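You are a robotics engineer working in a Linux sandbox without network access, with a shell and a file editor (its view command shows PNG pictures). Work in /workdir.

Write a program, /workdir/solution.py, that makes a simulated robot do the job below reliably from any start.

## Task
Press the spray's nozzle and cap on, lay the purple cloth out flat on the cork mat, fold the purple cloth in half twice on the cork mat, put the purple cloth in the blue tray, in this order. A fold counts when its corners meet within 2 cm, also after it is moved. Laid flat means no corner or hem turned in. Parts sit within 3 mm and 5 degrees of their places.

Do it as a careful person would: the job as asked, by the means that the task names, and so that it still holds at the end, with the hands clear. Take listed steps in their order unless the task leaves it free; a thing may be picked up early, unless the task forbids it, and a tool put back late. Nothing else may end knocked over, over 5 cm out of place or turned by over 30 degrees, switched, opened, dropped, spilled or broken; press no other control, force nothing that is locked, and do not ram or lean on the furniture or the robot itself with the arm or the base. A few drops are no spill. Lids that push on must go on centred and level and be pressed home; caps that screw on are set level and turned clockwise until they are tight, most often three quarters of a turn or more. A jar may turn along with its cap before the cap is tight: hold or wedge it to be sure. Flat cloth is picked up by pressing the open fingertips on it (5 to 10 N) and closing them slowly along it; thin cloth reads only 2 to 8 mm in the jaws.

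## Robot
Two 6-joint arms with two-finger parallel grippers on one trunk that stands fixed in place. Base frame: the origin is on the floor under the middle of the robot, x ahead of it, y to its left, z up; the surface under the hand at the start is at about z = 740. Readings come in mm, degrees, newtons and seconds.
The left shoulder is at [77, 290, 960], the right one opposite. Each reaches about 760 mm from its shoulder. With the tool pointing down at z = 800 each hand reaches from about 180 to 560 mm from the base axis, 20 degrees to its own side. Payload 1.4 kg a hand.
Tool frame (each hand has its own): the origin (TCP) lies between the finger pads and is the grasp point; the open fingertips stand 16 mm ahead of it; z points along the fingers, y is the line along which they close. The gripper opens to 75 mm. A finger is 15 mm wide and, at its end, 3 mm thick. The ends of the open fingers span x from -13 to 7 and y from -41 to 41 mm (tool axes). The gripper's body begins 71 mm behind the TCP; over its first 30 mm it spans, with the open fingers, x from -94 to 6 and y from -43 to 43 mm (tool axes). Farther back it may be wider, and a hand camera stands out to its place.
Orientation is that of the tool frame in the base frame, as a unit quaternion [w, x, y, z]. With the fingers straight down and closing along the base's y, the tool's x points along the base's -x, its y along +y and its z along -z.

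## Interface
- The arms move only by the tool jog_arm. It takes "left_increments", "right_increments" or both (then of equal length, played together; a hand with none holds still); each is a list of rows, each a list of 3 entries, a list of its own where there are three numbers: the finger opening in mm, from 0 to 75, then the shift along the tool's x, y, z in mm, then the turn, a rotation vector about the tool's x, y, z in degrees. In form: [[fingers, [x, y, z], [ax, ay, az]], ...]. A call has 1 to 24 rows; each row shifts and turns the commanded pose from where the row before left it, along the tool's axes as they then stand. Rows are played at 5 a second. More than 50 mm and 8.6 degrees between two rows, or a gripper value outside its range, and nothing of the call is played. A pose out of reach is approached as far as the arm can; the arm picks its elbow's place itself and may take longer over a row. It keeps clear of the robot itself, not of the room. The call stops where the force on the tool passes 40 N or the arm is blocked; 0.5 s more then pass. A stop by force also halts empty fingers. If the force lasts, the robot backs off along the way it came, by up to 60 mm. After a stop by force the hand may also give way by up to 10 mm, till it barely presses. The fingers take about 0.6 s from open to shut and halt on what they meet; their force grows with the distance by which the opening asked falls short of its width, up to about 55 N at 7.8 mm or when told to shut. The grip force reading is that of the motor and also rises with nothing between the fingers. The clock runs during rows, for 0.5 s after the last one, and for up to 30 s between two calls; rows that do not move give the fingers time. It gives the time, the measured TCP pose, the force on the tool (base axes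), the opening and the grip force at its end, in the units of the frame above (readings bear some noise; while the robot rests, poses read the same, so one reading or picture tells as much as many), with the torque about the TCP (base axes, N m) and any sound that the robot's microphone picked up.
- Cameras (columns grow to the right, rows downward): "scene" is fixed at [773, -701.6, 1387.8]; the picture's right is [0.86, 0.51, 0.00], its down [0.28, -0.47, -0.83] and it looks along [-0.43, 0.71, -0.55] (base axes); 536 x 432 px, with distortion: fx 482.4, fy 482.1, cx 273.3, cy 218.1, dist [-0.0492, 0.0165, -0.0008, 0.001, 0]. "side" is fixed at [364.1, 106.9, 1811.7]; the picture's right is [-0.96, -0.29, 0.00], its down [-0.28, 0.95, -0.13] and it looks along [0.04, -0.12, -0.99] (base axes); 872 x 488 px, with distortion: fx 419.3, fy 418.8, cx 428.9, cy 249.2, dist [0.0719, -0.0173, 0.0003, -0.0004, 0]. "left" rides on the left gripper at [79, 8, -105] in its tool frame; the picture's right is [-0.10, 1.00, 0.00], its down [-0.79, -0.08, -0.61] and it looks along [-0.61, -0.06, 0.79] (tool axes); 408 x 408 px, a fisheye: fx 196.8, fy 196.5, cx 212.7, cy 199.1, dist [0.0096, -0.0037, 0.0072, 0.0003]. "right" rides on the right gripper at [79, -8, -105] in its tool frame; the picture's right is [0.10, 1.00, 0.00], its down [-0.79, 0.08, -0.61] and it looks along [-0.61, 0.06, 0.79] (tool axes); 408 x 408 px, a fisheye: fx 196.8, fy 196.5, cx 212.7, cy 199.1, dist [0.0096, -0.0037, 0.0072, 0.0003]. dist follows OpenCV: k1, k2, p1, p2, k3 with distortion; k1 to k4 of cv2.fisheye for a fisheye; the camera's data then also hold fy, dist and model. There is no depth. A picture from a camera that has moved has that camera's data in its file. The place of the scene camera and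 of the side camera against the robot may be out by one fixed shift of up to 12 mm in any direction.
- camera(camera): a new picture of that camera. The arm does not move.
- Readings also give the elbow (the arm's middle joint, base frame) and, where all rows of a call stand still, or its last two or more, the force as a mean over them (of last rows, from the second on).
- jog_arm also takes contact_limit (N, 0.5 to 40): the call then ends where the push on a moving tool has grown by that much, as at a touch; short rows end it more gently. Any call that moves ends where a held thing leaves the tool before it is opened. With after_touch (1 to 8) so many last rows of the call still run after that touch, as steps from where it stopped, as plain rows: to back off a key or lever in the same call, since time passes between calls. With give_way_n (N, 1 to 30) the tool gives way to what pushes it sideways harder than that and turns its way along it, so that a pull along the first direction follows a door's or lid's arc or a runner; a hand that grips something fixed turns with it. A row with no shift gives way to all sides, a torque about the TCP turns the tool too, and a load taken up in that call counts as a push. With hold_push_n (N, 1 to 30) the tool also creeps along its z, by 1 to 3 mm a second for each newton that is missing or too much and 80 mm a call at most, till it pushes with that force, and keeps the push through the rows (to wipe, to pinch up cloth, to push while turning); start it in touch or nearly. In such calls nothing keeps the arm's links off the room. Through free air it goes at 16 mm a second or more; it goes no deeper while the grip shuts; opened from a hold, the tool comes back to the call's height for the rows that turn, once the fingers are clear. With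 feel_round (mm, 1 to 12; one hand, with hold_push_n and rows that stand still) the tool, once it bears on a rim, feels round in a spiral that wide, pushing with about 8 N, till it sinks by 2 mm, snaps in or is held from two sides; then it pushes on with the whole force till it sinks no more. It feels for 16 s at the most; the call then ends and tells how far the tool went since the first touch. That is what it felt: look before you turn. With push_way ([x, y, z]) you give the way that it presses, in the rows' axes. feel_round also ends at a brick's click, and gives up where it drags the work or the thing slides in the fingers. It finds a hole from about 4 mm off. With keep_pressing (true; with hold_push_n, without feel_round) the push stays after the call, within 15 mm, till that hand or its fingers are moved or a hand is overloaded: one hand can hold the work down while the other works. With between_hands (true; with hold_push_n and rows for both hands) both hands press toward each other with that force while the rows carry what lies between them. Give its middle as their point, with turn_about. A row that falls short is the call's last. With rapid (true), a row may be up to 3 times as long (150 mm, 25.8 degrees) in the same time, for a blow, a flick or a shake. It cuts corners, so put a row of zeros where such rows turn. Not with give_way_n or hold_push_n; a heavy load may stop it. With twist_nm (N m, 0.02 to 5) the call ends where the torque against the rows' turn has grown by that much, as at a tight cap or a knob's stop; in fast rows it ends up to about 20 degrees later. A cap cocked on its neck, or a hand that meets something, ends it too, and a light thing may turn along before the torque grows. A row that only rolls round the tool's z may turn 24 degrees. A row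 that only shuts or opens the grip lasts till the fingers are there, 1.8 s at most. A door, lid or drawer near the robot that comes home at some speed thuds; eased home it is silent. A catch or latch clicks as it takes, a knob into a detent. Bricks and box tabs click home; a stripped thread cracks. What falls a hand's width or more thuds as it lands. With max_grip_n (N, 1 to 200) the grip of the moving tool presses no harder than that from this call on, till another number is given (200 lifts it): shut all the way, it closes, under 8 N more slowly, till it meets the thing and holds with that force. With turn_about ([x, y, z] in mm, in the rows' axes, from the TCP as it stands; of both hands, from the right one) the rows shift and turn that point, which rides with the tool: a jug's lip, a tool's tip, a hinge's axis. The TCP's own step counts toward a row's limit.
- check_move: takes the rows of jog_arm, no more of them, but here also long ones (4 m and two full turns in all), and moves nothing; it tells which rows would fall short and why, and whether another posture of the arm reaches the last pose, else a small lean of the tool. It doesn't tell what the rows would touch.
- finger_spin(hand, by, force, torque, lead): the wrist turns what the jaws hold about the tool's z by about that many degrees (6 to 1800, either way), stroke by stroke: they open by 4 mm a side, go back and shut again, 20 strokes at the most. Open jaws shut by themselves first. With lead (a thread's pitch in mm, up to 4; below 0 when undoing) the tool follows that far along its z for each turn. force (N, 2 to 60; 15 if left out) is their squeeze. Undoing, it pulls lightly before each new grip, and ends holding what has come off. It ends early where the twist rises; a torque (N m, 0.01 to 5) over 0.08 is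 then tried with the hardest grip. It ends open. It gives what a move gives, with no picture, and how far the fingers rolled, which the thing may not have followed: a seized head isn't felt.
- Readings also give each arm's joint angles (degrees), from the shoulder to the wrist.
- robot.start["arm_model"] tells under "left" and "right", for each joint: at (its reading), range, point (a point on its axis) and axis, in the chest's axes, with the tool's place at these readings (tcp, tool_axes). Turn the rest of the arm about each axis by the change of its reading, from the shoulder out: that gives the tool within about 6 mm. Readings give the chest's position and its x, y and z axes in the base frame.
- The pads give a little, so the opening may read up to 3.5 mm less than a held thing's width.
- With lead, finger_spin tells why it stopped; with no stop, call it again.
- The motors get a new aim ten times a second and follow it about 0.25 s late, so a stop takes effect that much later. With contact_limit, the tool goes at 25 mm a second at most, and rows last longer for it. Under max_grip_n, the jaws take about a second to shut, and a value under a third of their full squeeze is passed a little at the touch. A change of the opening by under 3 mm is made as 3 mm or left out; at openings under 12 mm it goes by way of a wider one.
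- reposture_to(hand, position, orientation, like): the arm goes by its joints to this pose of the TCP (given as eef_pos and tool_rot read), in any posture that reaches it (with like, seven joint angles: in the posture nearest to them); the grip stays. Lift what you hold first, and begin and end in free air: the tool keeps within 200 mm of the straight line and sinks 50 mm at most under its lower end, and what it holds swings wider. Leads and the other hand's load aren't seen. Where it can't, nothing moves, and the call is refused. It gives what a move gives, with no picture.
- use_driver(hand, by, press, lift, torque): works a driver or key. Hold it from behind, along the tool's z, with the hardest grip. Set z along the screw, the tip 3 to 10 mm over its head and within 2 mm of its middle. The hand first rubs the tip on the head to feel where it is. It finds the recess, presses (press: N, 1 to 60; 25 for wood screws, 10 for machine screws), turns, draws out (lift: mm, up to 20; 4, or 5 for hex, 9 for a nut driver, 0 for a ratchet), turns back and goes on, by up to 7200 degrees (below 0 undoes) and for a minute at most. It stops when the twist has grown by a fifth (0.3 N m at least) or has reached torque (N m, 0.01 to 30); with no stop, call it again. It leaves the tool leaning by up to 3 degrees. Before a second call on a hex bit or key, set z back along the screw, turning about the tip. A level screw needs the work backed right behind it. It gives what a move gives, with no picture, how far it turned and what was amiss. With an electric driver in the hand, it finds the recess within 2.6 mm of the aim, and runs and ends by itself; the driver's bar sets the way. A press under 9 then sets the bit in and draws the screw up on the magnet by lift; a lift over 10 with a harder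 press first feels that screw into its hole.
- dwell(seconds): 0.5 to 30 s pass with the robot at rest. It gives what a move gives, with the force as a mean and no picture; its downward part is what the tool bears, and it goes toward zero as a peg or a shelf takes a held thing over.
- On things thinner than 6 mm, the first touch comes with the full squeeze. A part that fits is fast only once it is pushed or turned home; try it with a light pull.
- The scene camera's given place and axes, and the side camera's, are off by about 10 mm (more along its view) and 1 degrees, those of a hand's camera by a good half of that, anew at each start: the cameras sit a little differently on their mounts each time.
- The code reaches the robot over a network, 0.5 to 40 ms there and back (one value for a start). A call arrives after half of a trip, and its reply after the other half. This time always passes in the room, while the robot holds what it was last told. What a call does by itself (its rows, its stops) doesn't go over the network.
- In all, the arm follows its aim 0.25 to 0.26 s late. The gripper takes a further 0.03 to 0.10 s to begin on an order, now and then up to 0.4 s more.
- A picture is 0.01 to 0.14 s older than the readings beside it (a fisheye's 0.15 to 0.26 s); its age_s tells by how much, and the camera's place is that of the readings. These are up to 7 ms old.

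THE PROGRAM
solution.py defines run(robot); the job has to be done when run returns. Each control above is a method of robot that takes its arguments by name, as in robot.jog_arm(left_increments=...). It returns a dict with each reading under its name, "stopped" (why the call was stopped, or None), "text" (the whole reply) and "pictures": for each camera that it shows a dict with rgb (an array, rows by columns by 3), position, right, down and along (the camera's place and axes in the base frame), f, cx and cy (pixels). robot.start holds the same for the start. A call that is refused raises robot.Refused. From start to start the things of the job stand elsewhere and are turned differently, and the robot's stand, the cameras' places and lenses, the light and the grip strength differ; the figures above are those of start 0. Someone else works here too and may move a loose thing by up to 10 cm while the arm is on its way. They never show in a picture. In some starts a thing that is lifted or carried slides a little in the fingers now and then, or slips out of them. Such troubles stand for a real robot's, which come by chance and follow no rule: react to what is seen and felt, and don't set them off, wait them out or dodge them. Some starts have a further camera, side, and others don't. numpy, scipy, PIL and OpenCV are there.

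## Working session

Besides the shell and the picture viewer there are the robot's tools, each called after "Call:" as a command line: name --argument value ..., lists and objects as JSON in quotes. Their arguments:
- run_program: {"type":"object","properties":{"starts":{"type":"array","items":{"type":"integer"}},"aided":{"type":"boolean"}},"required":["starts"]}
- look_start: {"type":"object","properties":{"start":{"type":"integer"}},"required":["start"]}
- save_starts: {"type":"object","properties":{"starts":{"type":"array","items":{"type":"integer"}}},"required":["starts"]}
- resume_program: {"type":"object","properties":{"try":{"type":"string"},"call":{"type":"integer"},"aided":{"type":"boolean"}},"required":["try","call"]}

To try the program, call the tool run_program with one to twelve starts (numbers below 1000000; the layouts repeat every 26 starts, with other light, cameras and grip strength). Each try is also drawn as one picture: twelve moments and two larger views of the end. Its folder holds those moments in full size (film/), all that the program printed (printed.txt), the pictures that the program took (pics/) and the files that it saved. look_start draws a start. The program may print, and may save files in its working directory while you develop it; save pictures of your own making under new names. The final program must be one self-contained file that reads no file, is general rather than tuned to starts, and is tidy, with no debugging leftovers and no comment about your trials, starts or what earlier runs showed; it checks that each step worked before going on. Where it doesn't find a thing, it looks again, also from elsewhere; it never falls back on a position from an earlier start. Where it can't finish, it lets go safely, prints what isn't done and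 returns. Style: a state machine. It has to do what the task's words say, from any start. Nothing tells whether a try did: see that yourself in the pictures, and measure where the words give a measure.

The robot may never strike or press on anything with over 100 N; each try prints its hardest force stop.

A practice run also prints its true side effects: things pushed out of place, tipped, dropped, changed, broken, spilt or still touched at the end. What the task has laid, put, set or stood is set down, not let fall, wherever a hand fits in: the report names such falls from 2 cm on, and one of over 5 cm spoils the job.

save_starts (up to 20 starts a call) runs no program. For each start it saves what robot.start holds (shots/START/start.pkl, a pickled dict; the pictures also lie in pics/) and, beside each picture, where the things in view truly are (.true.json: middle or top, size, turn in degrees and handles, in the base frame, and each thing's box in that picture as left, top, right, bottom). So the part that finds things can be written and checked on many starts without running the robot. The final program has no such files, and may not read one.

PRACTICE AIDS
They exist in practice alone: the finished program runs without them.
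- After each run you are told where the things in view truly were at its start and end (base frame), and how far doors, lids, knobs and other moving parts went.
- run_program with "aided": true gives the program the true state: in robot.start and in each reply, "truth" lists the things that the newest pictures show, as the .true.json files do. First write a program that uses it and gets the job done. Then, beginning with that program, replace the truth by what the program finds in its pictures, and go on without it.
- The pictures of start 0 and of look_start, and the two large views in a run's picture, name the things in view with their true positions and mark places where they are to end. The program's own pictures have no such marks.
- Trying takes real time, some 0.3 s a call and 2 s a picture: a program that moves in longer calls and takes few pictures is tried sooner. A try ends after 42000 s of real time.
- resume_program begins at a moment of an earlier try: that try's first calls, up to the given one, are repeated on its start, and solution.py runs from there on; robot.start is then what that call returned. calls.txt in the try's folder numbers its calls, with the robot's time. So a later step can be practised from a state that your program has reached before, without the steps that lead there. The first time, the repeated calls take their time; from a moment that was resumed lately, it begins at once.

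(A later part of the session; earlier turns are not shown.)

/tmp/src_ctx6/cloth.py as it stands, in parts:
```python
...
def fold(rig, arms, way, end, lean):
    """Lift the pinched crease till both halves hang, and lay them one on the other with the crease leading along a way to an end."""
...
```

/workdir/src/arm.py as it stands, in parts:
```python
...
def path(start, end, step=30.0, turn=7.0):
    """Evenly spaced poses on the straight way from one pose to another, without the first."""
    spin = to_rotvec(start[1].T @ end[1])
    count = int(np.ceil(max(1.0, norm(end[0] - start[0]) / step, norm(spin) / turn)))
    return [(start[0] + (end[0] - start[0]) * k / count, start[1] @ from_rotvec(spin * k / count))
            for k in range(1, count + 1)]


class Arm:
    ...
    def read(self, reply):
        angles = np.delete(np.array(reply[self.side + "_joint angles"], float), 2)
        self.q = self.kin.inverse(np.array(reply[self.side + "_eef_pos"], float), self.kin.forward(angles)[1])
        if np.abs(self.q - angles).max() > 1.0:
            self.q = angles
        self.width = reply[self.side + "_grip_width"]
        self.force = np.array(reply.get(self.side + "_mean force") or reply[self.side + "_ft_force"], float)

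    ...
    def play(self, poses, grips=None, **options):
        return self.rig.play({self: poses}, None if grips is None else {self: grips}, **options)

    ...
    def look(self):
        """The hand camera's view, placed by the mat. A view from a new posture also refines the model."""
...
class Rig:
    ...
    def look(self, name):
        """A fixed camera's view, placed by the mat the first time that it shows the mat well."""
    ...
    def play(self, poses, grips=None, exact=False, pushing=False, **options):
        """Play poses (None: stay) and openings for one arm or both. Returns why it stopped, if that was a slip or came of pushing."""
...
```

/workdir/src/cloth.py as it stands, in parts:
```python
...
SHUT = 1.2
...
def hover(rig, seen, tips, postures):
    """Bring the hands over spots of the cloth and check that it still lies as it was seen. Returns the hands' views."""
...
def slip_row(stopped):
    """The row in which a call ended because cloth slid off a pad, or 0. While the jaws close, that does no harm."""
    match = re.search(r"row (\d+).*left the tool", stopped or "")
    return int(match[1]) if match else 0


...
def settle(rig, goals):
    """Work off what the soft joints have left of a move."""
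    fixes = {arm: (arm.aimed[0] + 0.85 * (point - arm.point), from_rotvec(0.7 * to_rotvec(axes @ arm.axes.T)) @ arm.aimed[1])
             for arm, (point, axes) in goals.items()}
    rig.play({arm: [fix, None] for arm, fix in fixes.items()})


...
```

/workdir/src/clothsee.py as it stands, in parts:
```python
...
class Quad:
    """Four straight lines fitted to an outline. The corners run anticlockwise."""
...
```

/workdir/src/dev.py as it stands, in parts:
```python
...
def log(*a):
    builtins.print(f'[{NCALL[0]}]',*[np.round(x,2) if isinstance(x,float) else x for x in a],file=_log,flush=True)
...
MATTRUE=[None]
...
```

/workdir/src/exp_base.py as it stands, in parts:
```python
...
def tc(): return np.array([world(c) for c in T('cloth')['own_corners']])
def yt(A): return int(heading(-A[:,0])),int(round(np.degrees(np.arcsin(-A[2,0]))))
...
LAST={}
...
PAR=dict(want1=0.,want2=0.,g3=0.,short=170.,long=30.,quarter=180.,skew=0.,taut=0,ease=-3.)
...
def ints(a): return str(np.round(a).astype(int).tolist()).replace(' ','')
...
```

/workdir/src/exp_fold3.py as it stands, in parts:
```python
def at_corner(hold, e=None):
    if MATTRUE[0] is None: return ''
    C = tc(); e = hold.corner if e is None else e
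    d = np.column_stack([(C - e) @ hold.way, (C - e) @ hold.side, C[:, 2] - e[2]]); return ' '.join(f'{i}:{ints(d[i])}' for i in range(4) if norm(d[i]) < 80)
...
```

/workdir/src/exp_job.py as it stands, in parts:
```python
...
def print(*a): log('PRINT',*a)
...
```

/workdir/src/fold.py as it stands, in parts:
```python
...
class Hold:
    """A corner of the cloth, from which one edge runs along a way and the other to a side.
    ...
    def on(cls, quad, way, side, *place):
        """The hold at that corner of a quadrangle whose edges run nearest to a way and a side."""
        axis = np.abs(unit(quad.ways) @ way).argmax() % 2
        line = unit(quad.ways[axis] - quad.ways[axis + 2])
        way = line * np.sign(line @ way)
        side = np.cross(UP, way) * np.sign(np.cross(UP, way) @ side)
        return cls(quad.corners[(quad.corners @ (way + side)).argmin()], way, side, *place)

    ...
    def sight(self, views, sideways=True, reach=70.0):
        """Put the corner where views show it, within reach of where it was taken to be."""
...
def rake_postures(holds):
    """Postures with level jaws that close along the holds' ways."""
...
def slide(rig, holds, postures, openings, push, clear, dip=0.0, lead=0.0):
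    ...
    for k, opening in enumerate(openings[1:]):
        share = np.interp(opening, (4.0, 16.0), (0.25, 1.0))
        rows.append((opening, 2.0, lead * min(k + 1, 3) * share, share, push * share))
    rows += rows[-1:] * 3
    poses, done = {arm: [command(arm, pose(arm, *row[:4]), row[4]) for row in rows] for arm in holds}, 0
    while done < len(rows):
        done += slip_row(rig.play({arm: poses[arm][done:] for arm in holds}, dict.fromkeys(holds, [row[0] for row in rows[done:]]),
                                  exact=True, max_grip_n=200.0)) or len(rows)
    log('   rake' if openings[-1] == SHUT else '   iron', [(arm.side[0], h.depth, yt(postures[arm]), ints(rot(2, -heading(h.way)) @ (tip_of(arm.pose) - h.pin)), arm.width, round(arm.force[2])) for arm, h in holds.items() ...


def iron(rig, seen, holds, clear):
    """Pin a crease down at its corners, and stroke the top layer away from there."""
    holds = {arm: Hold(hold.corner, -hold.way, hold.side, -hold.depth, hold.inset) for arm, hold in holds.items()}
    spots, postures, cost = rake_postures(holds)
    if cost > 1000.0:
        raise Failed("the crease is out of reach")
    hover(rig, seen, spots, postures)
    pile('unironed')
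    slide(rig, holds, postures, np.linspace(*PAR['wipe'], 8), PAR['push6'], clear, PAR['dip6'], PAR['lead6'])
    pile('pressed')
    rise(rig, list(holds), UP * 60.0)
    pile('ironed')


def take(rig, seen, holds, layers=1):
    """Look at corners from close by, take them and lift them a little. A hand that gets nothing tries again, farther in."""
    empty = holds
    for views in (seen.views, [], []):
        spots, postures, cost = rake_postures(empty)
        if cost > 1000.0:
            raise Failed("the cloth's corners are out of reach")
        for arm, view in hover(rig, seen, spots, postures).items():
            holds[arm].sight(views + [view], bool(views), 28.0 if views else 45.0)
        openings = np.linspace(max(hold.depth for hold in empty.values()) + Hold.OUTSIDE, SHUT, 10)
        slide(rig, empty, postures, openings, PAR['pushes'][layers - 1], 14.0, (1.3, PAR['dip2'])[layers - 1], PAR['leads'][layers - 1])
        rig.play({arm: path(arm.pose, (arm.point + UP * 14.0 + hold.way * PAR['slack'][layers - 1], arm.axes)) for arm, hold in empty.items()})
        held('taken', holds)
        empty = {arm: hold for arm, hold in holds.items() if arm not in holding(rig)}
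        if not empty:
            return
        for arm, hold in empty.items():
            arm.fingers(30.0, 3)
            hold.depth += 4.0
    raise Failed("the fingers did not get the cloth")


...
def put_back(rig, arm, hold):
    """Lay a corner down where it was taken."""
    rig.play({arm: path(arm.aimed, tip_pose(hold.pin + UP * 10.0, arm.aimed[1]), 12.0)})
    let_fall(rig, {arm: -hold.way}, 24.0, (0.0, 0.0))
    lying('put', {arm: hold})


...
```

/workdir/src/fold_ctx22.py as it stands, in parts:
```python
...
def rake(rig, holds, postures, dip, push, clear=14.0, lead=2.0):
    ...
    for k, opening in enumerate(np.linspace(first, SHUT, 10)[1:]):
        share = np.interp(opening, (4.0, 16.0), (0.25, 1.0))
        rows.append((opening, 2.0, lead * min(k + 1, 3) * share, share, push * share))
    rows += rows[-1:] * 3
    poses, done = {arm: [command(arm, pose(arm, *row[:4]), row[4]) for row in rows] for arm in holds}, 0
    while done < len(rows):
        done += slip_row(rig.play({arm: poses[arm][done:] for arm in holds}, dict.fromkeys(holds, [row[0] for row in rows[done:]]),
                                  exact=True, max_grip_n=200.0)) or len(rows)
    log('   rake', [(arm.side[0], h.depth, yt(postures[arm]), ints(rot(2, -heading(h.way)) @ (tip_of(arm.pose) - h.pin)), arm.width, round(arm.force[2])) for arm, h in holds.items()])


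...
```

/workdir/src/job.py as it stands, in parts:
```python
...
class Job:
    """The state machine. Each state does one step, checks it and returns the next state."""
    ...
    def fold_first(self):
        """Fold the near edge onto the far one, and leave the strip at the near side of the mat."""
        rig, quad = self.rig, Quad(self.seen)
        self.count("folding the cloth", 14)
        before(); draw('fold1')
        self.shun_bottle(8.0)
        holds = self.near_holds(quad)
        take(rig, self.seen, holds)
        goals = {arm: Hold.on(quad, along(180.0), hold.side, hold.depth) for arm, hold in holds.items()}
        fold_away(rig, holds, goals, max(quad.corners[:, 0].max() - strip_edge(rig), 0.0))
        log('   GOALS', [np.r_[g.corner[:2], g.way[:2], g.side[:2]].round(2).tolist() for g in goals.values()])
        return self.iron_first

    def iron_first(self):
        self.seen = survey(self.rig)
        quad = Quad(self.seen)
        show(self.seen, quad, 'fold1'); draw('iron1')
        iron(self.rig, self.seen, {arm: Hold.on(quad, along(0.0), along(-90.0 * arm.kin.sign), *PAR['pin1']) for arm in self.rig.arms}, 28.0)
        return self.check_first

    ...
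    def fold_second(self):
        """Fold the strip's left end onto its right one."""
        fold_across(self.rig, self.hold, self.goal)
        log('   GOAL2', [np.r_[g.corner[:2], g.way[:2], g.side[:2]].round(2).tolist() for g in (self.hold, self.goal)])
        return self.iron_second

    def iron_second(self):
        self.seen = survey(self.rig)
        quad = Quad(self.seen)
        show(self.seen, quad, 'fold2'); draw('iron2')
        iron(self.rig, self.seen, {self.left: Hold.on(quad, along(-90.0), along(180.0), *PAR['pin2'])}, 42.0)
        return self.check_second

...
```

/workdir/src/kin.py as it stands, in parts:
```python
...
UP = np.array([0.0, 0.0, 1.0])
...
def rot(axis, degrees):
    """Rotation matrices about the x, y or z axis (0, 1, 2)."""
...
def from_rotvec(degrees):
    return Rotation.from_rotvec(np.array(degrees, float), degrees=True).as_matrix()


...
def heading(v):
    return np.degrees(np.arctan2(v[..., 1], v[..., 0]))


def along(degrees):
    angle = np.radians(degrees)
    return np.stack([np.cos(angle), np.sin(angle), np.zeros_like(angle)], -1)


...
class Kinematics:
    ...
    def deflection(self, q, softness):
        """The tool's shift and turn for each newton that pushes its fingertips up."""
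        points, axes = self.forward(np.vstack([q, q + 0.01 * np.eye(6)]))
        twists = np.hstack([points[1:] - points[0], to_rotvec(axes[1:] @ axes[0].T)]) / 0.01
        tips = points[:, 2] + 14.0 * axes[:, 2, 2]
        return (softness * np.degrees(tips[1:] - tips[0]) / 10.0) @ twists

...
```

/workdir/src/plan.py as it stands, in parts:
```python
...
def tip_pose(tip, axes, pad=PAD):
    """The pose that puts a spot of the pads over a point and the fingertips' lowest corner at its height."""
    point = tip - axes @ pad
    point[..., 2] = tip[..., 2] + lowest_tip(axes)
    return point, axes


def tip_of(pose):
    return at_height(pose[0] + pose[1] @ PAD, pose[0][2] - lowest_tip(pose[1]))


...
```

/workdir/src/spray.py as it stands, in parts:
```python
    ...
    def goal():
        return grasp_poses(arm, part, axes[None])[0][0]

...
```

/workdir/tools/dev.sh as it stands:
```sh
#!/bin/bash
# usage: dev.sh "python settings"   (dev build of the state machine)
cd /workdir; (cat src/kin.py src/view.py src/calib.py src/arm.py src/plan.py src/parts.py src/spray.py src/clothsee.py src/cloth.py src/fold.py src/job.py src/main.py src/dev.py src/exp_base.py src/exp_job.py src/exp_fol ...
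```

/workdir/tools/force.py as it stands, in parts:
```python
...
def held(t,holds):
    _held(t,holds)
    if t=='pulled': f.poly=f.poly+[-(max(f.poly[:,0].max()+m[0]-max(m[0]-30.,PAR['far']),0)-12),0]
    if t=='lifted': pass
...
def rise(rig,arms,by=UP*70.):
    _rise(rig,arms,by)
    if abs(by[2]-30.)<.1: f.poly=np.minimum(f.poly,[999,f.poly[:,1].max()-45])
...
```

```bash
cd /workdir; for r in 095 096; do echo == $r; grep -E "SITE|step w|lifted|rake " runs/${r}_start3/dev.txt | cut -c1-170; done; tail -3 runs/097_start3/solution.py | cut -c1-400
```

```text
== 095
[270] SITE r r {'tilt': 25.0}
[279]     step w 30.2 rake -10.3 -1.1 pin 19.8 1.2 F 0 13 2:[2,4,7] 3:[-1,3,1]
[281]     step w 20.4 rake -1.8 -1.0 pin 18.5 0.6 F -3 12 2:[2,4,11] 3:[-4,5,1]
[283]     step w 14.6 rake 2.5 -0.6 pin 17.0 0.7 F -3 12 2:[8,5,14] 3:[-3,5,1]
[285]     step w 7.3 rake 13.4 2.0 pin 20.7 2.5 F -1 3 2:[18,2,17] 3:[11,3,1]
[287]     step w 2.0 rake 21.3 2.4 pin 23.3 2.5 F -1 2 2:[22,-2,18] 3:[13,5,1]
[289]     lifted r w2.0 (-3, 25, 3) 2:[-1,-15,14] 3:[-23,-14,-30]
[293] SITE l l {'tilt': 5.0, 'dip': 1.5, 'push': 20.0}
[302]     step w 30.2 rake -9.5 -2.8 pin 20.6 -1.1 F -1 16 0:[-1,8,1] 1:[2,3,4]
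[304]     step w 20.2 rake 1.3 -2.7 pin 21.5 -1.3 F -3 21 0:[1,8,1] 1:[2,3,5]
[306]     step w 13.2 rake 8.4 -2.0 pin 21.5 -0.9 F -2 18 0:[8,9,1] 1:[9,4,6]
[308]     step w 7.0 rake 14.0 0.7 pin 21.0 1.1 F 0 5 0:[14,5,2] 1:[14,3,15]
[310]     step w 2.5 rake 15.9 0.2 pin 18.4 0.3 F -2 6 0:[16,5,2] 1:[16,3,16]
[312]     lifted l w2.5 (-4, 4, -1) 0:[-2,-11,-1] 1:[-1,-13,13]
== 096
[270] SITE r r {'tilt': 25.0, 'dip': 2.4, 'push': 22.0, 'chunks': (10,)}
[279]     step w 16.8 rake -0.7 -1.6 pin 16.0 0.0 F -3 17 2:[4,6,14] 3:[-5,6,1]
[281]     step w 8.1 rake 6.5 -0.8 pin 14.6 -0.9 F -5 22 2:[9,8,19] 3:[-3,7,1]
[283]     lifted r w2.0 (-2, 23, -1) 2:[0,-19,11] 3:[-8,-10,-3]
[287] SITE l l {'tilt': 25.0, 'dip': 1.5, 'push': 22.0, 'chunks': (10,)}
[296]     step w 15.7 rake 6.1 -3.7 pin 21.7 -2.5 F -5 27 0:[2,12,1] 1:[9,4,13]
[298]     step w 2.2 rake 18.0 0.2 pin 20.2 0.3 F -2 8 0:[12,16,1] 1:[17,-2,16]
[300]     lifted l w2.2 (-2, 25, -2) 0:[-13,-5,-4] 1:[-2,-15,14]
[304] SITE r r {'tilt': 2.0, 'dip': 2.0, 'push': 10.0, 'inset': 65.0, 'chunks': (10,)}
[313]     step w 16.2 rake 0.6 0.2 pin 16.7 1.5 F -1 4 2:[14,11,26] 3:[-6,9,4]
[315]     step w 2.5 rake 18.2 2.7 pin 20.7 2.8 F -1 4 2:[0,17,23] 3:[-3,19,7]
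[317]     lifted r w2.5 (-2, 2, 3) 2:[-14,-55,11] 3:[-21,-48,6]
[321] SITE l l {'tilt': 25.0, 'dip': 3.5, 'push': 22.0, 'inset': 65.0, 'chunks': (10,)}
[330]     step w 17.6 rake -9.9 -3.4 pin 7.5 -1.2 F -6 30 0:[-8,2,1] 1:[-1,-8,12]
[332]     step w 4.2 rake 17.5 3.2 pin 21.7 3.4 F -2 4 0:[-9,-1,1] 1:[0,-5,14]
[334]     lifted l w1.7 (-2, 25, -4) 0:[-32,-65,-30] 1:[-24,-65,-15]
        if sweep: a.glimpse().tag = 'rel'
STOP=();CHECK=()
FORCE='take_end';STOP=('stow_cloth','open_square');TMAX=600;NOREC=1;CHECK=('fold_second',)
```

```bash
cd /workdir; for r in 119_start26 119_start27; do grep -E "STATE take_end|  rake |taken|lifted|under|corner" runs/$r/dev.txt | grep -A8 take_end | cut -c1-170 | head -24; done; ls runs | grep ^119
```

```text
119_start11
119_start12
119_start14
119_start15
119_start16
119_start19
119_start20
119_start25
119_start4
119_start7
119_start8
119_start9grep: runs/119_start26/dev.txt: No such file or directory
grep: runs/119_start27/dev.txt: No such file or directory
```

```bash
cd /workdir; grep -E "STATE take_end|  rake |taken|lifted|under|corner|MISS1" runs/119_start11/dev.txt | grep -B1 -A8 take_end | cut -c1-170 | head -22;  grep -E "STATE take_end|  rake |taken|lifted|under|corner|MISS1" runs/100_start3/dev.txt | grep -B1 -A5 take_end | cut -c1-170 | head -8; ls runs | grep -E '^1[01]' | cut -d_ -f1 | uniq -c | tr '\n' ' '
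```

```text
[202]    MISS1 [[3,0],[2,1]] ['[7,1,-3]', '[3,7,0]']
[208] STATE take_end 299.9
[208]    corner [-2,4] 1:[-1,1,1] 2:[6,-3,1]
[212]    corner [-1,-1] 0:[0,6,6] 3:[-1,-1,3]
[216]    rake [('r', 20.0, (2, 33), '[-2,1,-1]', 5.0, 9)]
[218]     taken r w2.4 (3, 33, -1) 0:[-2,-7,19] 3:[-3,-12,11]
[223]    under 0.0 0.54
[224]     lifted r w2.4 (2, 33, -2) 0:[-2,-6,19] 3:[-3,-12,11]
[294]    corner [-2,-2] 1:[-1,11,1] 2:[2,2,2]
[294]    corner [-8,4] 0:[8,-5,1] 3:[15,1,13]
--
[440]    MISS1 [[2,1],[3,0]] ['[5,-2,-4]', '[-7,8,-2]']
[446] STATE take_end 683.2
[446]    corner [2,-2] 0:[0,5,13] 3:[8,11,11]
[450]    corner [0,2] 1:[0,9,11] 2:[2,4,7]
[454]    rake [('r', 20.0, (1, 40), '[-6,0,0]', 2.7, 8)]
[456]     taken r w2.4 (1, 42, 0) 1:[-1,-1,23] 2:[-11,-12,0]
[461]    under 0.0 0.8
[462]     lifted r w2.4 (1, 42, 0) 1:[-2,0,23] 2:[-4,-14,-2]
[532]    corner [-6,0] 3:[4,17,2]
[532]    corner [-3,1] 0:[20,13,8] 1:[-2,2,14] 2:[32,-2,11]
[248]    MISS1 [[3,0],[2,1]] ['[-11,5,-8]', '[-3,-5,-5]']
[249] STATE take_end 334.8
[249]    corner [1,-1] 1:[6,-1,13] 2:[1,2,8]
[253]    corner [4,-2] 0:[2,3,9] 3:[-4,13,1]
[257]    rake [('r', 20.0, (4, 35), '[-9,3,1]', 3.1, 8)]
[259]     taken r w2.8 (4, 37, 0) 0:[-2,-9,13] 3:[-2,5,-2]
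[264]    under 0.0 0.47
     12 100       1 101       1 102       1 103       1 104       1 105       1 106       1 107       1 108       1 109       1 110       1 111       1 112       1 113      12 114       1 115      10 116      12 117      12 118      12 119 
```

```bash
cd /workdir; cat > tools/r2.py <<'E'
import re,glob,sys,numpy as np
rows=[]
def cs(l): return {int(i):np.array(eval(v)) for i,v in re.findall(r'(\d):(\[[^\]]*\])',l)}
for pre in sys.argv[1:]:
  for f in sorted(glob.glob(f'runs/{pre}*/dev.txt')):
    L=open(f).read().split('\n'); prs=None; st=''; n=0
    for k,l in enumerate(L):
        if 'MISS1' in l: prs=eval(re.search(r'MISS1 (\S+)',l)[1])
        if 'STATE' in l: st=l.split()[2]; n=0
        if '  corner' in l: cor=cs(l)
        if st=='take_end' and '  rake [' in l and prs and 'taken' in L[k+1]:
            r=eval(l[l.index('rake')+5:].replace('np.float64',''))[0]; D,A=prs[0]; t=cs(L[k+1]); n+=1
            if D in cor and A in cor and D in t and A in t:
                w=float(re.search(r' w([\d.]+)',L[k+1])[1])
                rows.append((f.split('/')[1],n,r[1],r[2][1],cor[D],cor[A],eval(r[3]),r[4],w,t[D],t[A]))
rows.sort(key=lambda r:r[3])
s=lambda v:','.join(map(str,v))
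for r in rows:
    if r[1]==1: print(r[0].replace('_start','/'),f'd{r[2]:.0f} t{r[3]}','D',s(r[4]),'A',s(r[5]),'|',s(r[6]),r[7],r[8],'D',s(r[9]),'A',s(r[10]))
E
python3 tools/r2.py 100 114 116 117 118 119 | head -100
```

```text
118/6 d22 t20 D 2,8,10 A 10,-1,8 | -5,1,1 2.1 1.8 D -2,-3,11 A -1,-14,7
119/15 d24 t20 D 2,6,1 A 2,4,5 | 0,0,1 3.5 2.8 D -8,-10,-3 A 0,-9,14
114/19 d20 t22 D 1,10,9 A 7,1,15 | -4,-4,-4 2.7 2.5 D -1,-14,17 A 1,-26,21
117/15 d22 t22 D 0,6,7 A 14,-6,2 | -8,4,2 3.1 2.4 D -7,-10,-8 A -3,-27,2
117/8 d22 t22 D -3,14,8 A 4,1,9 | -4,1,2 2.4 2.2 D -3,-1,11 A -2,-24,12
118/13 d22 t22 D 0,5,10 A 10,-3,11 | -4,-1,1 2.3 2.3 D -2,-8,9 A 0,-19,12
119/19 d20 t22 D 0,5,1 A 2,3,7 | -4,-5,-2 2.3 2.3 D -2,-14,12 A -2,-21,18
100/13 d20 t25 D -1,12,1 A 3,5,13 | -5,5,3 1.7 1.7 D -16,2,-14 A -2,-1,8
100/6 d20 t25 D 4,10,1 A 3,-2,1 | -6,1,2 7.0 1.8 D -17,-6,-10 A -2,-5,-9
114/19 d20 t25 D 5,11,5 A 3,1,20 | 2,-4,-3 2.1 2.1 D -17,-13,1 A -3,-25,21
117/21 d22 t25 D 5,3,1 A 6,3,11 | -1,0,1 3.1 2.7 D -3,-6,-1 A -2,-18,15
118/13 d22 t25 D 0,12,1 A 2,1,10 | -5,3,1 2.9 2.3 D -2,-2,-2 A -1,-7,18
114/12 d20 t28 D 1,8,1 A 3,-1,12 | -5,3,0 3.1 2.6 D -3,1,-1 A -2,-17,14
116/45 d20 t28 D 0,14,1 A 4,0,1 | -8,-4,-2 7.4 2.4 D -10,-16,-4 A -2,-3,31
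118/2 d22 t28 D 6,11,16 A 20,20,6 | -4,1,0 2.0 2.0 D 0,-13,15 A 0,7,-2
118/6 d22 t28 D 0,2,1 A 13,7,16 | -7,8,1 1.8 1.8 D -7,-14,-9 A -1,-12,14
119/7 d24 t28 D 4,-1,1 A 0,4,4 | -7,1,0 3.0 3.0 D -3,-10,6 A -3,-7,13
119/7 d24 t28 D 5,-1,5 A 1,4,5 | -3,5,0 2.8 2.8 D -18,-18,-2 A -3,2,10
116/27 d20 t30 D -1,7,1 A 6,1,11 | -4,1,1 2.3 2.3 D -2,-10,14 A -1,-27,16
118/13 d22 t30 D -2,16,1 A 11,6,15 | 1,0,1 2.3 2.3 D -2,0,-2 A -1,-9,13
119/9 d20 t30 D 1,0,2 A 1,11,4 | -2,2,0 2.7 2.3 D -10,-10,3 A -2,-5,18
100/0 d20 t33 D -1,9,5 A 12,5,14 | -2,2,1 5.9 2.3 D -2,-3,12 A -2,-7,14
114/21 d20 t33 D 5,8,5 A 8,7,16 | -7,7,1 2.0 2.0 D -10,-7,-10 A -2,2,5
114/7 d20 t33 D -1,19,1 A 2,8,19 | -3,3,2 2.5 2.5 D -2,4,-2 A -3,-17,17
118/1 d22 t33 D 2,3,1 A 1,14,10 | -9,3,-1 3.0 2.7 D -3,-5,-1 A -2,-7,11
119/11 d20 t33 D -1,-1,3 A 0,6,6 | -2,1,-1 5.0 2.4 D -3,-12,11 A -2,-7,19
119/12 d20 t33 D 1,0,1 A 0,9,5 | -4,4,1 2.0 2.0 D -23,-13,-11 A -3,1,-1
119/25 d20 t33 D 3,1,5 A 5,2,6 | -5,6,1 1.9 1.9 D -20,-12,-3 A -10,-12,-8
119/7 d24 t33 D 2,7,5 A 12,-1,6 | -6,3,0 2.8 2.5 D -2,0,-2 A -1,-18,2
100/3 d20 t35 D -4,13,1 A 2,3,9 | -9,3,1 3.1 2.8 D -2,5,-2 A -2,-9,13
114/11 d20 t35 D 1,10,1 A 4,2,13 | -4,-1,1 4.6 2.9 D -2,-1,0 A -1,-19,13
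114/17 d20 t35 D 6,0,1 A 5,5,7 | -3,3,1 3.1 2.7 D -3,-5,0 A -2,-22,16
116/26 d20 t35 D 1,11,8 A 3,-1,2 | -6,8,1 1.7 1.7 D -16,-14,-2 A -12,-41,5
116/43 d20 t35 D 1,3,1 A 7,0,1 | -6,6,1 2.7 2.7 D -8,-18,-7 A -9,-24,-8
117/14 d22 t35 D -4,17,1 A 5,1,1 | -5,3,-1 2.3 2.3 D -1,7,8 A -1,-20,13
117/18 d22 t35 D -4,18,1 A 15,17,13 | -4,2,1 6.2 2.4 D -2,-5,4 A 1,-2,2
117/22 d22 t35 D 1,4,1 A 7,1,6 | -2,4,1 3.3 3.0 D -3,0,-2 A -2,-3,18
119/4 d24 t35 D 3,0,1 A 10,7,14 | -6,3,1 2.5 2.4 D -2,-7,14 A -2,-1,24
100/1 d20 t38 D 2,5,5 A 11,13,12 | -3,4,0 1.9 1.9 D -16,-13,-2 A -2,-3,7
100/18 d20 t38 D -1,3,1 A 1,4,11 | -5,2,1 2.4 2.4 D -2,1,-2 A -2,-12,14
114/11 d20 t38 D 5,-1,1 A 1,8,3 | -6,2,-2 7.9 1.9 D -12,-19,-10 A -9,-17,-4
116/29 d20 t38 D 1,13,1 A -1,0,1 | -4,0,0 2.8 2.6 D -2,-3,14 A -5,-20,24
117/14 d22 t38 D 1,4,5 A 10,2,4 | -7,1,-1 3.2 3.2 D -10,-7,-1 A -1,-15,18
118/18 d22 t38 D -1,5,1 A 12,-5,1 | -6,1,1 2.5 2.5 D -3,-1,-1 A -3,-24,3
118/21 d22 t38 D 0,12,8 A 9,3,11 | -3,4,0 3.1 2.7 D -3,1,7 A 4,-15,1
118/23 d22 t38 D 0,12,1 A 1,0,1 | -5,4,1 2.0 2.0 D -4,8,0 A -2,-5,-3
119/16 d20 t38 D 1,1,1 A 0,8,13 | -6,2,0 3.0 2.8 D -4,-4,2 A -3,-2,19
119/25 d20 t38 D 0,1,6 A 4,11,20 | -3,1,1 6.1 2.4 D -2,-14,12 A -2,-13,12
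119/4 d20 t38 D -5,9,1 A 6,8,19 | -4,1,0 2.8 2.6 D -2,2,-1 A -1,-12,14
100/16 d20 t40 D 0,4,1 A 18,-9,1 | -7,4,-1 2.8 1.8 D -3,-1,9 A 5,-18,-9
100/23 d20 t40 D -3,17,1 A 7,7,17 | -7,5,3 3.7 2.0 D -31,6,-11 A -2,-2,14
116/37 d20 t40 D 0,7,1 A -1,1,2 | -2,2,0 2.5 2.5 D -3,2,-1 A -3,-12,13
116/38 d20 t40 D -2,18,1 A 3,0,7 | -5,1,1 6.4 2.5 D -3,-2,-2 A -9,-29,11
118/24 d22 t40 D 1,7,8 A 19,-1,16 | -7,4,2 2.5 2.4 D -2,-9,10 A 11,-14,9
118/3 d22 t40 D 1,3,6 A 20,3,15 | -6,4,-1 2.2 2.2 D -1,-14,9 A 6,-22,13
119/11 d20 t40 D 2,4,7 A 0,9,11 | -6,0,0 2.7 2.4 D -11,-12,0 A -1,-1,23
119/14 d20 t40 D 3,1,7 A 8,16,16 | -3,2,-1 2.6 2.6 D -10,-12,-7 A -2,10,12
119/16 d20 t40 D 3,2,5 A 9,15,11 | -6,1,1 2.5 2.5 D -20,-25,-3 A -3,0,11
119/16 d20 t40 D 0,16,12 A 1,3,12 | -4,2,0 6.0 2.1 D -2,7,8 A -3,-15,14
119/4 d20 t40 D 1,7,12 A 2,9,14 | -3,3,1 1.9 1.9 D -2,-2,2 A -1,-2,7
119/9 d20 t40 D -3,18,1 A 3,4,5 | -2,1,0 5.9 2.3 D -3,2,0 A -2,-8,20
100/9 d20 t42 D 1,7,9 A 15,14,11 | -3,4,1 2.3 2.3 D -3,-2,6 A -2,-4,10
114/24 d20 t42 D 7,-2,1 A 4,0,2 | -4,5,3 2.0 2.0 D -14,-13,4 A -1,-15,13
117/23 d22 t42 D 0,0,1 A 3,3,3 | -4,7,2 2.9 2.4 D -6,-13,-2 A -3,-4,-2
117/25 d22 t42 D -4,18,13 A 5,3,6 | -5,4,1 2.7 2.6 D -3,2,12 A -2,-15,10
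118/23 d22 t42 D 0,7,1 A 14,2,17 | -6,6,2 1.8 1.8 D -2,-1,7 A -7,-21,12
118/24 d22 t42 D 1,6,4 A 17,1,16 | -6,6,3 2.8 2.5 D 0,-2,-5 A -3,-12,6
118/3 d22 t42 D 1,0,1 A 11,10,5 | -6,6,-1 2.0 2.0 D -7,-12,-7 A -2,-3,1
118/5 d22 t42 D 1,-2,4 A 10,7,6 | -7,9,1 0.0 0.0 D -5,-6,0 A -12,1,-4
100/23 d20 t45 D 0,1,1 A 2,1,3 | -11,3,2 15.2 2.0 D -23,-12,-6 A -1,-7,7
117/25 d22 t45 D 1,26,1 A 1,6,12 | -2,2,1 2.2 2.2 D -25,6,-10 A -2,-6,-2
118/21 d22 t45 D 3,2,2 A 7,3,16 | -3,2,0 5.9 2.3 D -3,0,15 A -1,-5,20
119/20 d20 t45 D 0,3,5 A 4,3,7 | -6,4,0 1.7 1.7 D -23,-15,-5 A -2,-15,15
117/18 d22 t48 D 3,6,8 A 11,-4,3 | -6,3,1 2.6 2.5 D -4,-17,7 A -5,-26,6
119/20 d20 t48 D 0,5,9 A 8,15,17 | -5,2,0 2.0 2.0 D -28,-14,0 A -3,-7,21
119/20 d24 t48 D -2,18,1 A 1,6,12 | -4,5,0 2.0 2.0 D -32,1,-9 A -13,-4,2
```

```bash
cd /workdir; python3 - <<'E'
import re
s=open('src/job.py').read()
for n in ('iron_first','iron_second'):
    s=re.sub(r'    def %s\(self\):\n(?:        .*\n)+\n'%n,'',s)
s=s.replace('return self.iron_first','return self.check_first').replace('return self.iron_second','return self.check_second')
open('src/job.py','w').write(s)
s=open('src/fold.py').read()
a=s.index('def iron('); b=s.index('def take(rig')
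s=s[:a]+s[b:]
s=s.replace("log('   rake' if openings[-1] == SHUT else '   iron',","log('   rake',")
open('src/fold.py','w').write(s)
E
grep -n iron src/job.py src/fold.py
cat > src/exp_diag3.py <<'E'

def slide2(rig, arm, hold, posture, o):
    way, dip, push, lead = hold.way, o.get('dip',1.6), o.get('push',20.), o.get('lead',3.)
    def pose(opening, height, ahead=0.0, d=dip):
        axes = from_rotvec(np.cross(way, UP) * np.degrees(d / max(opening, 16.0))) @ posture
        return tip_pose(hold.pin + way * (ahead - opening / 2.0) + UP * (height - (dip if d>0 else dip+d*min(opening/16.,1.)) / 2.0), axes)
    def command(goal, force):
        give = arm.kin.deflection(arm.q, arm.LINK_GIVE + arm.MOTOR_GIVE) * -force
        return goal[0] + aim - hov[0] + give[:3], from_rotvec(give[3:]) @ aim_axes @ hov[1].T @ goal[1]
    first = hold.depth + o.get('out',10.)
    hov = pose(first, 14.0)
    rig.play({arm: path(arm.aimed, hov, 15.0) + [None]}, {arm: [first]})
    for _ in range(2): settle(rig, {arm: hov})
    aim, aim_axes = arm.aimed
    rows = [(first, height, 0.0, dip, push * share) for height, share in zip([7.0] + [2.0] * 5, (0.0, 0.0, 0.5, 1.0, 1.0, 1.0))]
    for k, opening in enumerate(np.linspace(first, SHUT, 10)[1:]):
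        share = np.interp(opening, o.get('ease',(4.0, 16.0)), (0.25, 1.0))
        d = dip*share + np.interp(opening,*o['lift']) if 'lift' in o else dip*share
        rows.append((opening, 2.0, lead * min(k + 1, 3) * share + o.get('on',0.)*min(k+1,6)/6, d, push * share))
    cmds = [command(pose(*row[:4]), row[4]) for row in rows]
    cuts, text = [0] + list(o.get('chunks',(6,9,11,13))) + [len(rows)], []
    for a, b in zip(cuts, cuts[1:]):
        while a<b: a+=slip_row(rig.play({arm: cmds[a:b] + [None] * (3 if b == len(rows) else 0)}, {arm: [row[0] for row in rows[a:b]]}, exact=True, max_grip_n=200.0)) or 99
        tip = tip_of(arm.pose); y = arm.axes[:, 1] * np.sign(arm.axes[:, 1] @ way)
        r, p = (tip + s * y * arm.width / 2 - hold.corner for s in (-1, 1))
        t=''
        if o.get('pics') and MATTRUE[0] is not None: rig.look('scene'); t=at_corner(hold)
        text.append(f'w{arm.width:.0f} pin{p@way:.0f},{p@hold.side:.0f} dip{p[2]-r[2]:.1f} F{arm.force@way:.0f},{arm.force[2]:.0f} {t}')
    log('    steps',yt(posture),' | '.join(text))

def trial(self):
    rig = self.rig; o=PAR['o']
    for side, end in PAR.get('sites',(('r','l'),('r','r'))):
        arm = rig.left if side == 'l' else rig.right
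        hold = Hold.on(Quad(self.seen), along(-90.0 if end == 'l' else 90.0), along(180.0), o.get('depth', 20.0), o.get('inset',18.))
        spots, postures, cost = rake_postures({arm: hold})
        if cost>1000: log('SITE unreachable'); continue
        hold.sight(self.seen.views*(end=='l') + [hover(rig, self.seen, spots, postures)[arm]],True,28. if end=='l' else 40.)
        if MATTRUE[0] is not None: rig.look('scene'); C0=tc()
        slide2(rig, arm, hold, postures[arm], o)
        rise(rig, [arm], UP * 30.0 + hold.way * 14.0)
        held('lifted', {arm: hold})
        if MATTRUE[0] is not None:
            (D,A),(Cc,B)=LAST['prs'][::1 if end=='l' else -1]; C1=tc(); R=rot(2,-heading(hold.way))
            log('SITE',side,end,'w',arm.width,'bottom',ints(R@(C1[D]-tip_of(arm.pose))),'top',ints(R@(C1[A]-tip_of(arm.pose))),'far moved',ints(C1[B]-C0[B]),ints(C1[Cc]-C0[Cc]))
        put_back(rig, arm, hold)
Job.trial = trial
E
echo "NOSPRAY=1;TMAX=2000;NOREC=1;FORCE='trial';TAG='j1';VARIANTS=[dict(o=dict(pics=1)),dict(o=dict(pics=1,on=6.)),dict(o=dict(pics=1,on=4.,lift=((2,10,17,22),(0,-5,-5,0))))]" > /tmp/fl; EXTRA=src/exp_diag3.py tools/dev.sh "$(cat /tmp/fl)"; cat tools/force.py | head -40; cat src/dev.py | head -70
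```

```text
# usage: force.py layout state flat|strip|stripx|quarter [PAR overrides]  : one state against the fake robot
exec(open('/workdir/tools/fake.py').read())
import sys
print=builtins.print
def log(*a):
    if str(a[0]).strip() not in('hover','QUAD','halves','tray'): print(*[np.round(x,1) if isinstance(x,float) else x for x in a])
def rel(tag,arms,way,wish): print('   ',tag,int(angle_between(arms[0].axes,wish)),end='')
def show(*a): pass
def spy(t): pass
def mark(*a): pass
def rect(c,hx,hy,yaw=0): return (np.array([[hx,hy],[-hx,hy],[-hx,-hy],[hx,-hy]])@rot(2,yaw)[:2,:2].T+c[:2])
_held=held
def held(t,holds):
    _held(t,holds)
    if t=='pulled': f.poly=f.poly+[-(max(f.poly[:,0].max()+m[0]-max(m[0]-30.,PAR['far']),0)-12),0]
    if t=='lifted': pass
_rise=rise
def rise(rig,arms,by=UP*70.):
    _rise(rig,arms,by)
    if abs(by[2]-30.)<.1: f.poly=np.minimum(f.poly,[999,f.poly[:,1].max()-45])
if len(sys.argv)>4: PAR.update(eval(sys.argv[4]))
for n in map(int,sys.argv[1].split(',')):
    f,job=make(n,[[0,0]]*4); rig=job.rig; m=rig.mat.centre; print('=====',n,m)
    f.poly=dict(flat=rect(work_place(rig)-m,148,148,2),strip=rect(np.clip(vec(460.,-70.,743.)-m,[-8,10,0],[8,10,0]),148,73,-28),s52=rect(vec(452.,-27.,743.)-m,148,73,-28),stripy=rect(vec(max(m[0]-18,PAR['far'])-74-m[0],work_place(rig)[1]-m[1],0),74,146,1),stripx=rect(vec(-25,0,0),148,73,-2),
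      quarter=rect(vec(max(m[0]-18,PAR['far'])-74-m[0],work_place(rig)[1]-m[1]-73,0),73,73,0))[sys.argv[3]]
    job.rig.tray=Tray(m+[195,330,0],0.); job.seen=survey(rig); job.held_last=[c.point for c in job.seen.corners if (c.point-job.seen.centre)[0]*int(os.environ.get('HELD',0))>0]; [step(getattr(job,n)) for n in sys.argv[2].split(',')]
import time,types,pickle,os,io,builtins,traceback
np.set_printoptions(precision=1,suppress=True,linewidth=160)
_log=open('dev.txt','w')
NCALL=[0];CALLS=[]
def log(*a):
    builtins.print(f'[{NCALL[0]}]',*[np.round(x,2) if isinstance(x,float) else x for x in a],file=_log,flush=True)
class Wrap:
    def __init__(s,robot): s.r=robot;s.start=robot.start;s.Refused=robot.Refused;s.truth={};s.note(robot.start);s.pics=[];s.rig=None
    def note(s,r):
        for t in r.get('truth') or []:
            if 'centre' in t or t['name'] not in s.truth: s.truth[t['name']]=t
    def __getattr__(s,n):
        def f(**k):
            r=getattr(s.r,n)(**k);NCALL[0]+=1;s.note(r)
            if n!='camera': CALLS.append((NCALL[0],n,k,{a:b for a,b in r.items() if a not in('pictures','truth','text')}))
            if r.get('stopped'): log('STOP',n,r['stopped'])
            for l in r.get('text','').split('\n'):
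                if l and not l.startswith(('t:','left_','right_','chest','left joints','right joints','stopped in row','stops so far','hardest press')) and n!='camera': log('TEXT',l[:300])
            return r
        return f
SHOTS=[]
_View=View
class View(_View):
    def __init__(s,p):
        super().__init__(p); s.pic=p; s.n=NCALL[0]; s.tag=''
        w=W[0]
        if w is not None:
            s.truth=dict(w.truth)
            if w.rig is not None and w.rig.mat is not None: s.arms={a.side:(a.pose,a.width,a.q,a.model.camera_mount()) for a in w.rig.arms}
        SHOTS.append(s)
        if len(SHOTS)>12: SHOTS[-12]=types.SimpleNamespace(**{k:v for k,v in SHOTS[-12].__dict__.items() if k!='image' and (k!='pic' or SHOTS[-12].tag or globals().get('ALLSHOTS'))})
W=[None]
def dump():
    rig=W[0].rig
    for s in SHOTS:
        if hasattr(s,'pic') and s.pic['rgb'].ndim==3:
            s.pic=dict(s.pic,rgb=cv2.imencode('.png' if s.fisheye and not s.tag.startswith(('corner','survey_look')) else '.jpg',np.ascontiguousarray(s.pic['rgb'][...,::-1]))[1].ravel())
    pickle.dump(({a:b for a,b in W[0].start.items() if a not in('pictures','truth','text')},CALLS),open('calls.pkl','wb'))
    pickle.dump(dict(mat=(rig.mat.centre,rig.mat.axes) if rig and rig.mat else None,shots=[{k:v for k,v in s.__dict__.items() if k in('pic','n','tag','truth','arms','origin','axes','mount')} for s in SHOTS if s.tag or globals().get('ALLSHOTS')]),open('shots.pkl','wb'))
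def T(name):
    return [t for n,t in W[0].truth.items() if name in n][0]
def world(p):
    m=W[0].rig.mat
    return m.centre+(np.array(p,float)-MATTRUE[0])@m.axes.T
MATTRUE=[None]
class _P(pickle.Pickler):
    def persistent_id(s,o): return 'robot' if o is W[0] else None
    def reducer_override(s,o):
        if isinstance(o,type) and globals().get(o.__name__) is o and o.__name__ in MINE: return _cls,(o.__name__,)
        return NotImplemented
def _cls(n): return globals()[n]
def _enc(o,seen):
    if o is W[0]: return ('@robot',)
    if isinstance(o,type): return ('@cls',o.__name__)
    if type(o).__name__ in MINE:
        if id(o) in seen: return ('@ref',id(o))
        seen.add(id(o)); return ('@obj',type(o).__name__,id(o),_enc({k:v for k,v in o.__dict__.items() if k not in('reply','pic','truth','seen','arms0','recheck')},seen))
    if isinstance(o,dict): return ('@dict',[(_enc(k,seen),_enc(v,seen)) for k,v in o.items()])
    if isinstance(o,list): return [_enc(v,seen) for v in o]
    if isinstance(o,tuple): return ('@tup',[_enc(v,seen) for v in o])
    return o
def _dec(o,seen):
    if isinstance(o,list): return [_dec(v,seen) for v in o]
    if isinstance(o,tuple):
        if o[0]=='@robot': return W[0]
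        if o[0]=='@cls': return globals()[o[1]]
        if o[0]=='@ref': return seen[o[1]]
        if o[0]=='@tup': return tuple(_dec(v,seen) for v in o[1])
        if o[0]=='@dict': return {_dec(k,seen):_dec(v,seen) for k,v in o[1]}
        x=seen[o[2]]=object.__new__(globals()[o[1]]);x.__dict__.update(_dec(o[3],seen));return x
```

```bash
cd /workdir; sed -n 70,100p src/dev.py; timeout 100 tools/py tools/force.py 0 trial stripy 2>&1 | tail -8 | cut -c1-200; rm -rf /tmp/var_j1_*
```

```text
        x=seen[o[2]]=object.__new__(globals()[o[1]]);x.__dict__.update(_dec(o[3],seen));return x
    return o
class _Mine:
    def __contains__(s,n): return isinstance(globals().get(n),type) and getattr(globals()[n],'__module__','')==Rig.__module__ and n!='Wrap'
MINE=_Mine()
def checkpoint(name,extra=None):
    rig=W[0].rig
    rig.left.play([None])
    W[0].truth['@last']={k:v for k,v in LAST.items() if k in('prs','before')}
    pickle.dump((_enc((rig,extra),set()),NCALL[0],MATTRUE[0],W[0].truth),open(f'ck_{rig.reply["t"]:.1f}.pkl','wb'))
    log('CHECKPOINT',name,'t',rig.reply['t'],'call',NCALL[0])
def begin(robot):
    W[0]=w=Wrap(robot)
    if robot.start['t']>0:
        import glob
        fs=sorted(glob.glob(f'/workdir/runs/*/ck_{robot.start["t"]:.1f}.pkl'))
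        for f in fs[::-1]:
            st,NCALL[0],MATTRUE[0],tr=pickle.load(open(f,'rb'))
            rig,extra=_dec(st,{})
            if norm(rig.right.kin.forward(rig.right.q)[0]-robot.start['right_eef_pos'])<1.5: break
        else: raise SystemExit('no checkpoint '+str(fs))
        w.truth={**tr,**w.truth};LAST.update(tr.get('@last',{}));w.rig=rig;[a.resync(False) for a in rig.arms];rig.reply=robot.start
        return rig,extra
    if 'cork mat' in w.truth: MATTRUE[0]=np.array(w.truth['cork mat']['top'])
    return None,None
def run(robot):
    rig,extra=begin(robot)
    try: experiment(W[0],rig,extra)
    except Exception:
        log(traceback.format_exc()); builtins.print('EXC',traceback.format_exc()[-100:])
    finally: dump()
===== 0 [438. -20. 743.]
Traceback (most recent call last):
  File "/workdir/tools/force.py", line 26, in <module>
    job.rig.tray=Tray(m+[195,330,0],0.); job.seen=survey(rig); job.held_last=[c.point for c in job.seen.corners if (c.point-job.seen.centre)[0]*int(os.environ.get('HELD',0))>0]; [step(getattr(job,n)) 
                                                                                                                                                                                   ~~~~^^^^^^^^^^^^^^^^
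  File "<string>", line 44, in step
  File "<string>", line 2773, in trial
KeyError: 'o'
```

```bash
cd /workdir; timeout 100 tools/py tools/force.py 0 trial stripy "dict(o=dict(pics=1,on=4.,lift=((2,10,17,22),(0,-5,-5,0))))" 2>&1 | tail -8 | cut -c1-200; rm -rf /tmp/var_j1_*
```

```text
    steps (0, 30) w30 pin31,35 dip2.8 F0,0  | w20 pin42,36 dip0.8 F0,0  | w14 pin41,34 dip-2.6 F0,0  | w8 pin33,26 dip-1.1 F0,0  | w2 pin30,22 dip0.1 F0,0 
    lifted (2, 29, -2) 170
    put (1, 29, 0)
   corner [-2,0] 
    steps (0, 12) w30 pin13,29 dip0.8 F0,0  | w20 pin24,29 dip-0.6 F0,0  | w14 pin25,28 dip-3.5 F0,0  | w8 pin25,23 dip-1.4 F0,0  | w2 pin25,21 dip0.0 F0,0 
    lifted (0, 12, 1) 368
    put (0, 12, 0)
>> trial -> None cpu 0.8
```

Call:
resume_program --try "116_start37" --call 208 --aided true

```text
start 37: the program ran to its end; ended at 337 s after 53 calls; force stops 0; side effects: none; picture: runs/123_start37/film.png
truly, at the start (base frame, mm): screen spray bottle middle [593.0, -276.0, 797.0], turned 165.0 degrees; black spray nozzle middle [410.0, -289.0, 748.0], turned -45.0 degrees; teal spray cap middle [365.0, -291.0, 753.0], turned 80.0 degrees; purple cloth middle [426.0, 292.0, 759.0], its own corners [[509.0, 292.0, 741.0], [466.0, 216.0, 741.0], [358.0, 305.0, 741.0], [449.0, 390.0, 741.0]], 27% lying open; cork mat top [488.0, -20.0, 743.0], turned -90.0 degrees; blue tray top [683.0, 310.0, 744.0], turned -90.0 degrees; new display middle [441.0, -406.0, 755.0], turned -90.0 degrees; cracked display middle [508.0, -557.0, 775.0], turned -90.0 degrees; blue keypad cover middle [508.0, -583.0, 777.0], turned -90.0 degrees; small parts board middle [513.0, -406.0, 746.0], turned -90.0 degrees
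truly, at the end (base frame, mm): screen spray bottle middle [593.0, -276.0, 797.0], turned 165.0 degrees; black spray nozzle middle [410.0, -289.0, 748.0], turned -45.0 degrees; teal spray cap middle [365.0, -291.0, 753.0], turned 80.0 degrees; purple cloth middle [420.0, -2.0, 746.0], its own corners [[498.0, 140.0, 745.0], [476.0, -144.0, 745.0], [482.0, -142.0, 745.0], [485.0, 148.0, 746.0]], 50% lying open; cork mat top [488.0, -20.0, 743.0], turned -90.0 degrees; blue tray top [683.0, 310.0, 744.0], turned -90.0 degrees; new display middle [441.0, -406.0, 755.0], turned -90.0 degrees; small parts board middle [513.0, -406.0, 746.0], turned -90.0 degrees; cracked display middle [508.0, -557.0, 775.0], turned -90.0 degrees
```

Call:
resume_program --try "116_start37" --call 208 --aided true

```text
start 37: the program ran to its end; ended at 336 s after 53 calls; force stops 0; side effects: none; picture: runs/124_start37/film.png
truly, at the start (base frame, mm): screen spray bottle middle [593.0, -276.0, 797.0], turned 165.0 degrees; black spray nozzle middle [410.0, -289.0, 748.0], turned -45.0 degrees; teal spray cap middle [365.0, -291.0, 753.0], turned 80.0 degrees; purple cloth middle [426.0, 292.0, 759.0], its own corners [[509.0, 292.0, 741.0], [466.0, 216.0, 741.0], [358.0, 305.0, 741.0], [449.0, 390.0, 741.0]], 27% lying open; cork mat top [488.0, -20.0, 743.0], turned -90.0 degrees; blue tray top [683.0, 310.0, 744.0], turned -90.0 degrees; new display middle [441.0, -406.0, 755.0], turned -90.0 degrees; cracked display middle [508.0, -557.0, 775.0], turned -90.0 degrees; blue keypad cover middle [508.0, -583.0, 777.0], turned -90.0 degrees; small parts board middle [513.0, -406.0, 746.0], turned -90.0 degrees
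truly, at the end (base frame, mm): screen spray bottle middle [593.0, -276.0, 797.0], turned 165.0 degrees; black spray nozzle middle [410.0, -289.0, 748.0], turned -45.0 degrees; teal spray cap middle [365.0, -291.0, 753.0], turned 80.0 degrees; purple cloth middle [417.0, 9.0, 747.0], its own corners [[487.0, 146.0, 760.0], [493.0, -127.0, 749.0], [485.0, -128.0, 754.0], [482.0, 144.0, 755.0]], 49% lying open; cork mat top [488.0, -20.0, 743.0], turned -90.0 degrees; blue tray top [683.0, 310.0, 744.0], turned -90.0 degrees; new display middle [441.0, -406.0, 755.0], turned -90.0 degrees; small parts board middle [513.0, -406.0, 746.0], turned -90.0 degrees; cracked display middle [508.0, -557.0, 775.0], turned -90.0 degrees
```

Call:
resume_program --try "116_start37" --call 208 --aided true

```text
start 37: the program ran to its end; ended at 337 s after 53 calls; force stops 0; side effects: none; picture: runs/125_start37/film.png
truly, at the start (base frame, mm): screen spray bottle middle [593.0, -276.0, 797.0], turned 165.0 degrees; black spray nozzle middle [410.0, -289.0, 748.0], turned -45.0 degrees; teal spray cap middle [365.0, -291.0, 753.0], turned 80.0 degrees; purple cloth middle [426.0, 292.0, 759.0], its own corners [[509.0, 292.0, 741.0], [466.0, 216.0, 741.0], [358.0, 305.0, 741.0], [449.0, 390.0, 741.0]], 27% lying open; cork mat top [488.0, -20.0, 743.0], turned -90.0 degrees; blue tray top [683.0, 310.0, 744.0], turned -90.0 degrees; new display middle [441.0, -406.0, 755.0], turned -90.0 degrees; cracked display middle [508.0, -557.0, 775.0], turned -90.0 degrees; blue keypad cover middle [508.0, -583.0, 777.0], turned -90.0 degrees; small parts board middle [513.0, -406.0, 746.0], turned -90.0 degrees
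truly, at the end (base frame, mm): screen spray bottle middle [593.0, -276.0, 797.0], turned 165.0 degrees; black spray nozzle middle [410.0, -289.0, 748.0], turned -45.0 degrees; teal spray cap middle [365.0, -291.0, 753.0], turned 80.0 degrees; purple cloth middle [417.0, 5.0, 746.0], its own corners [[486.0, 146.0, 760.0], [476.0, -131.0, 747.0], [485.0, -136.0, 747.0], [475.0, 146.0, 744.0]], 50% lying open; cork mat top [488.0, -20.0, 743.0], turned -90.0 degrees; blue tray top [683.0, 310.0, 744.0], turned -90.0 degrees; new display middle [441.0, -406.0, 755.0], turned -90.0 degrees; small parts board middle [513.0, -406.0, 746.0], turned -90.0 degrees; cracked display middle [508.0, -557.0, 775.0], turned -90.0 degrees
```

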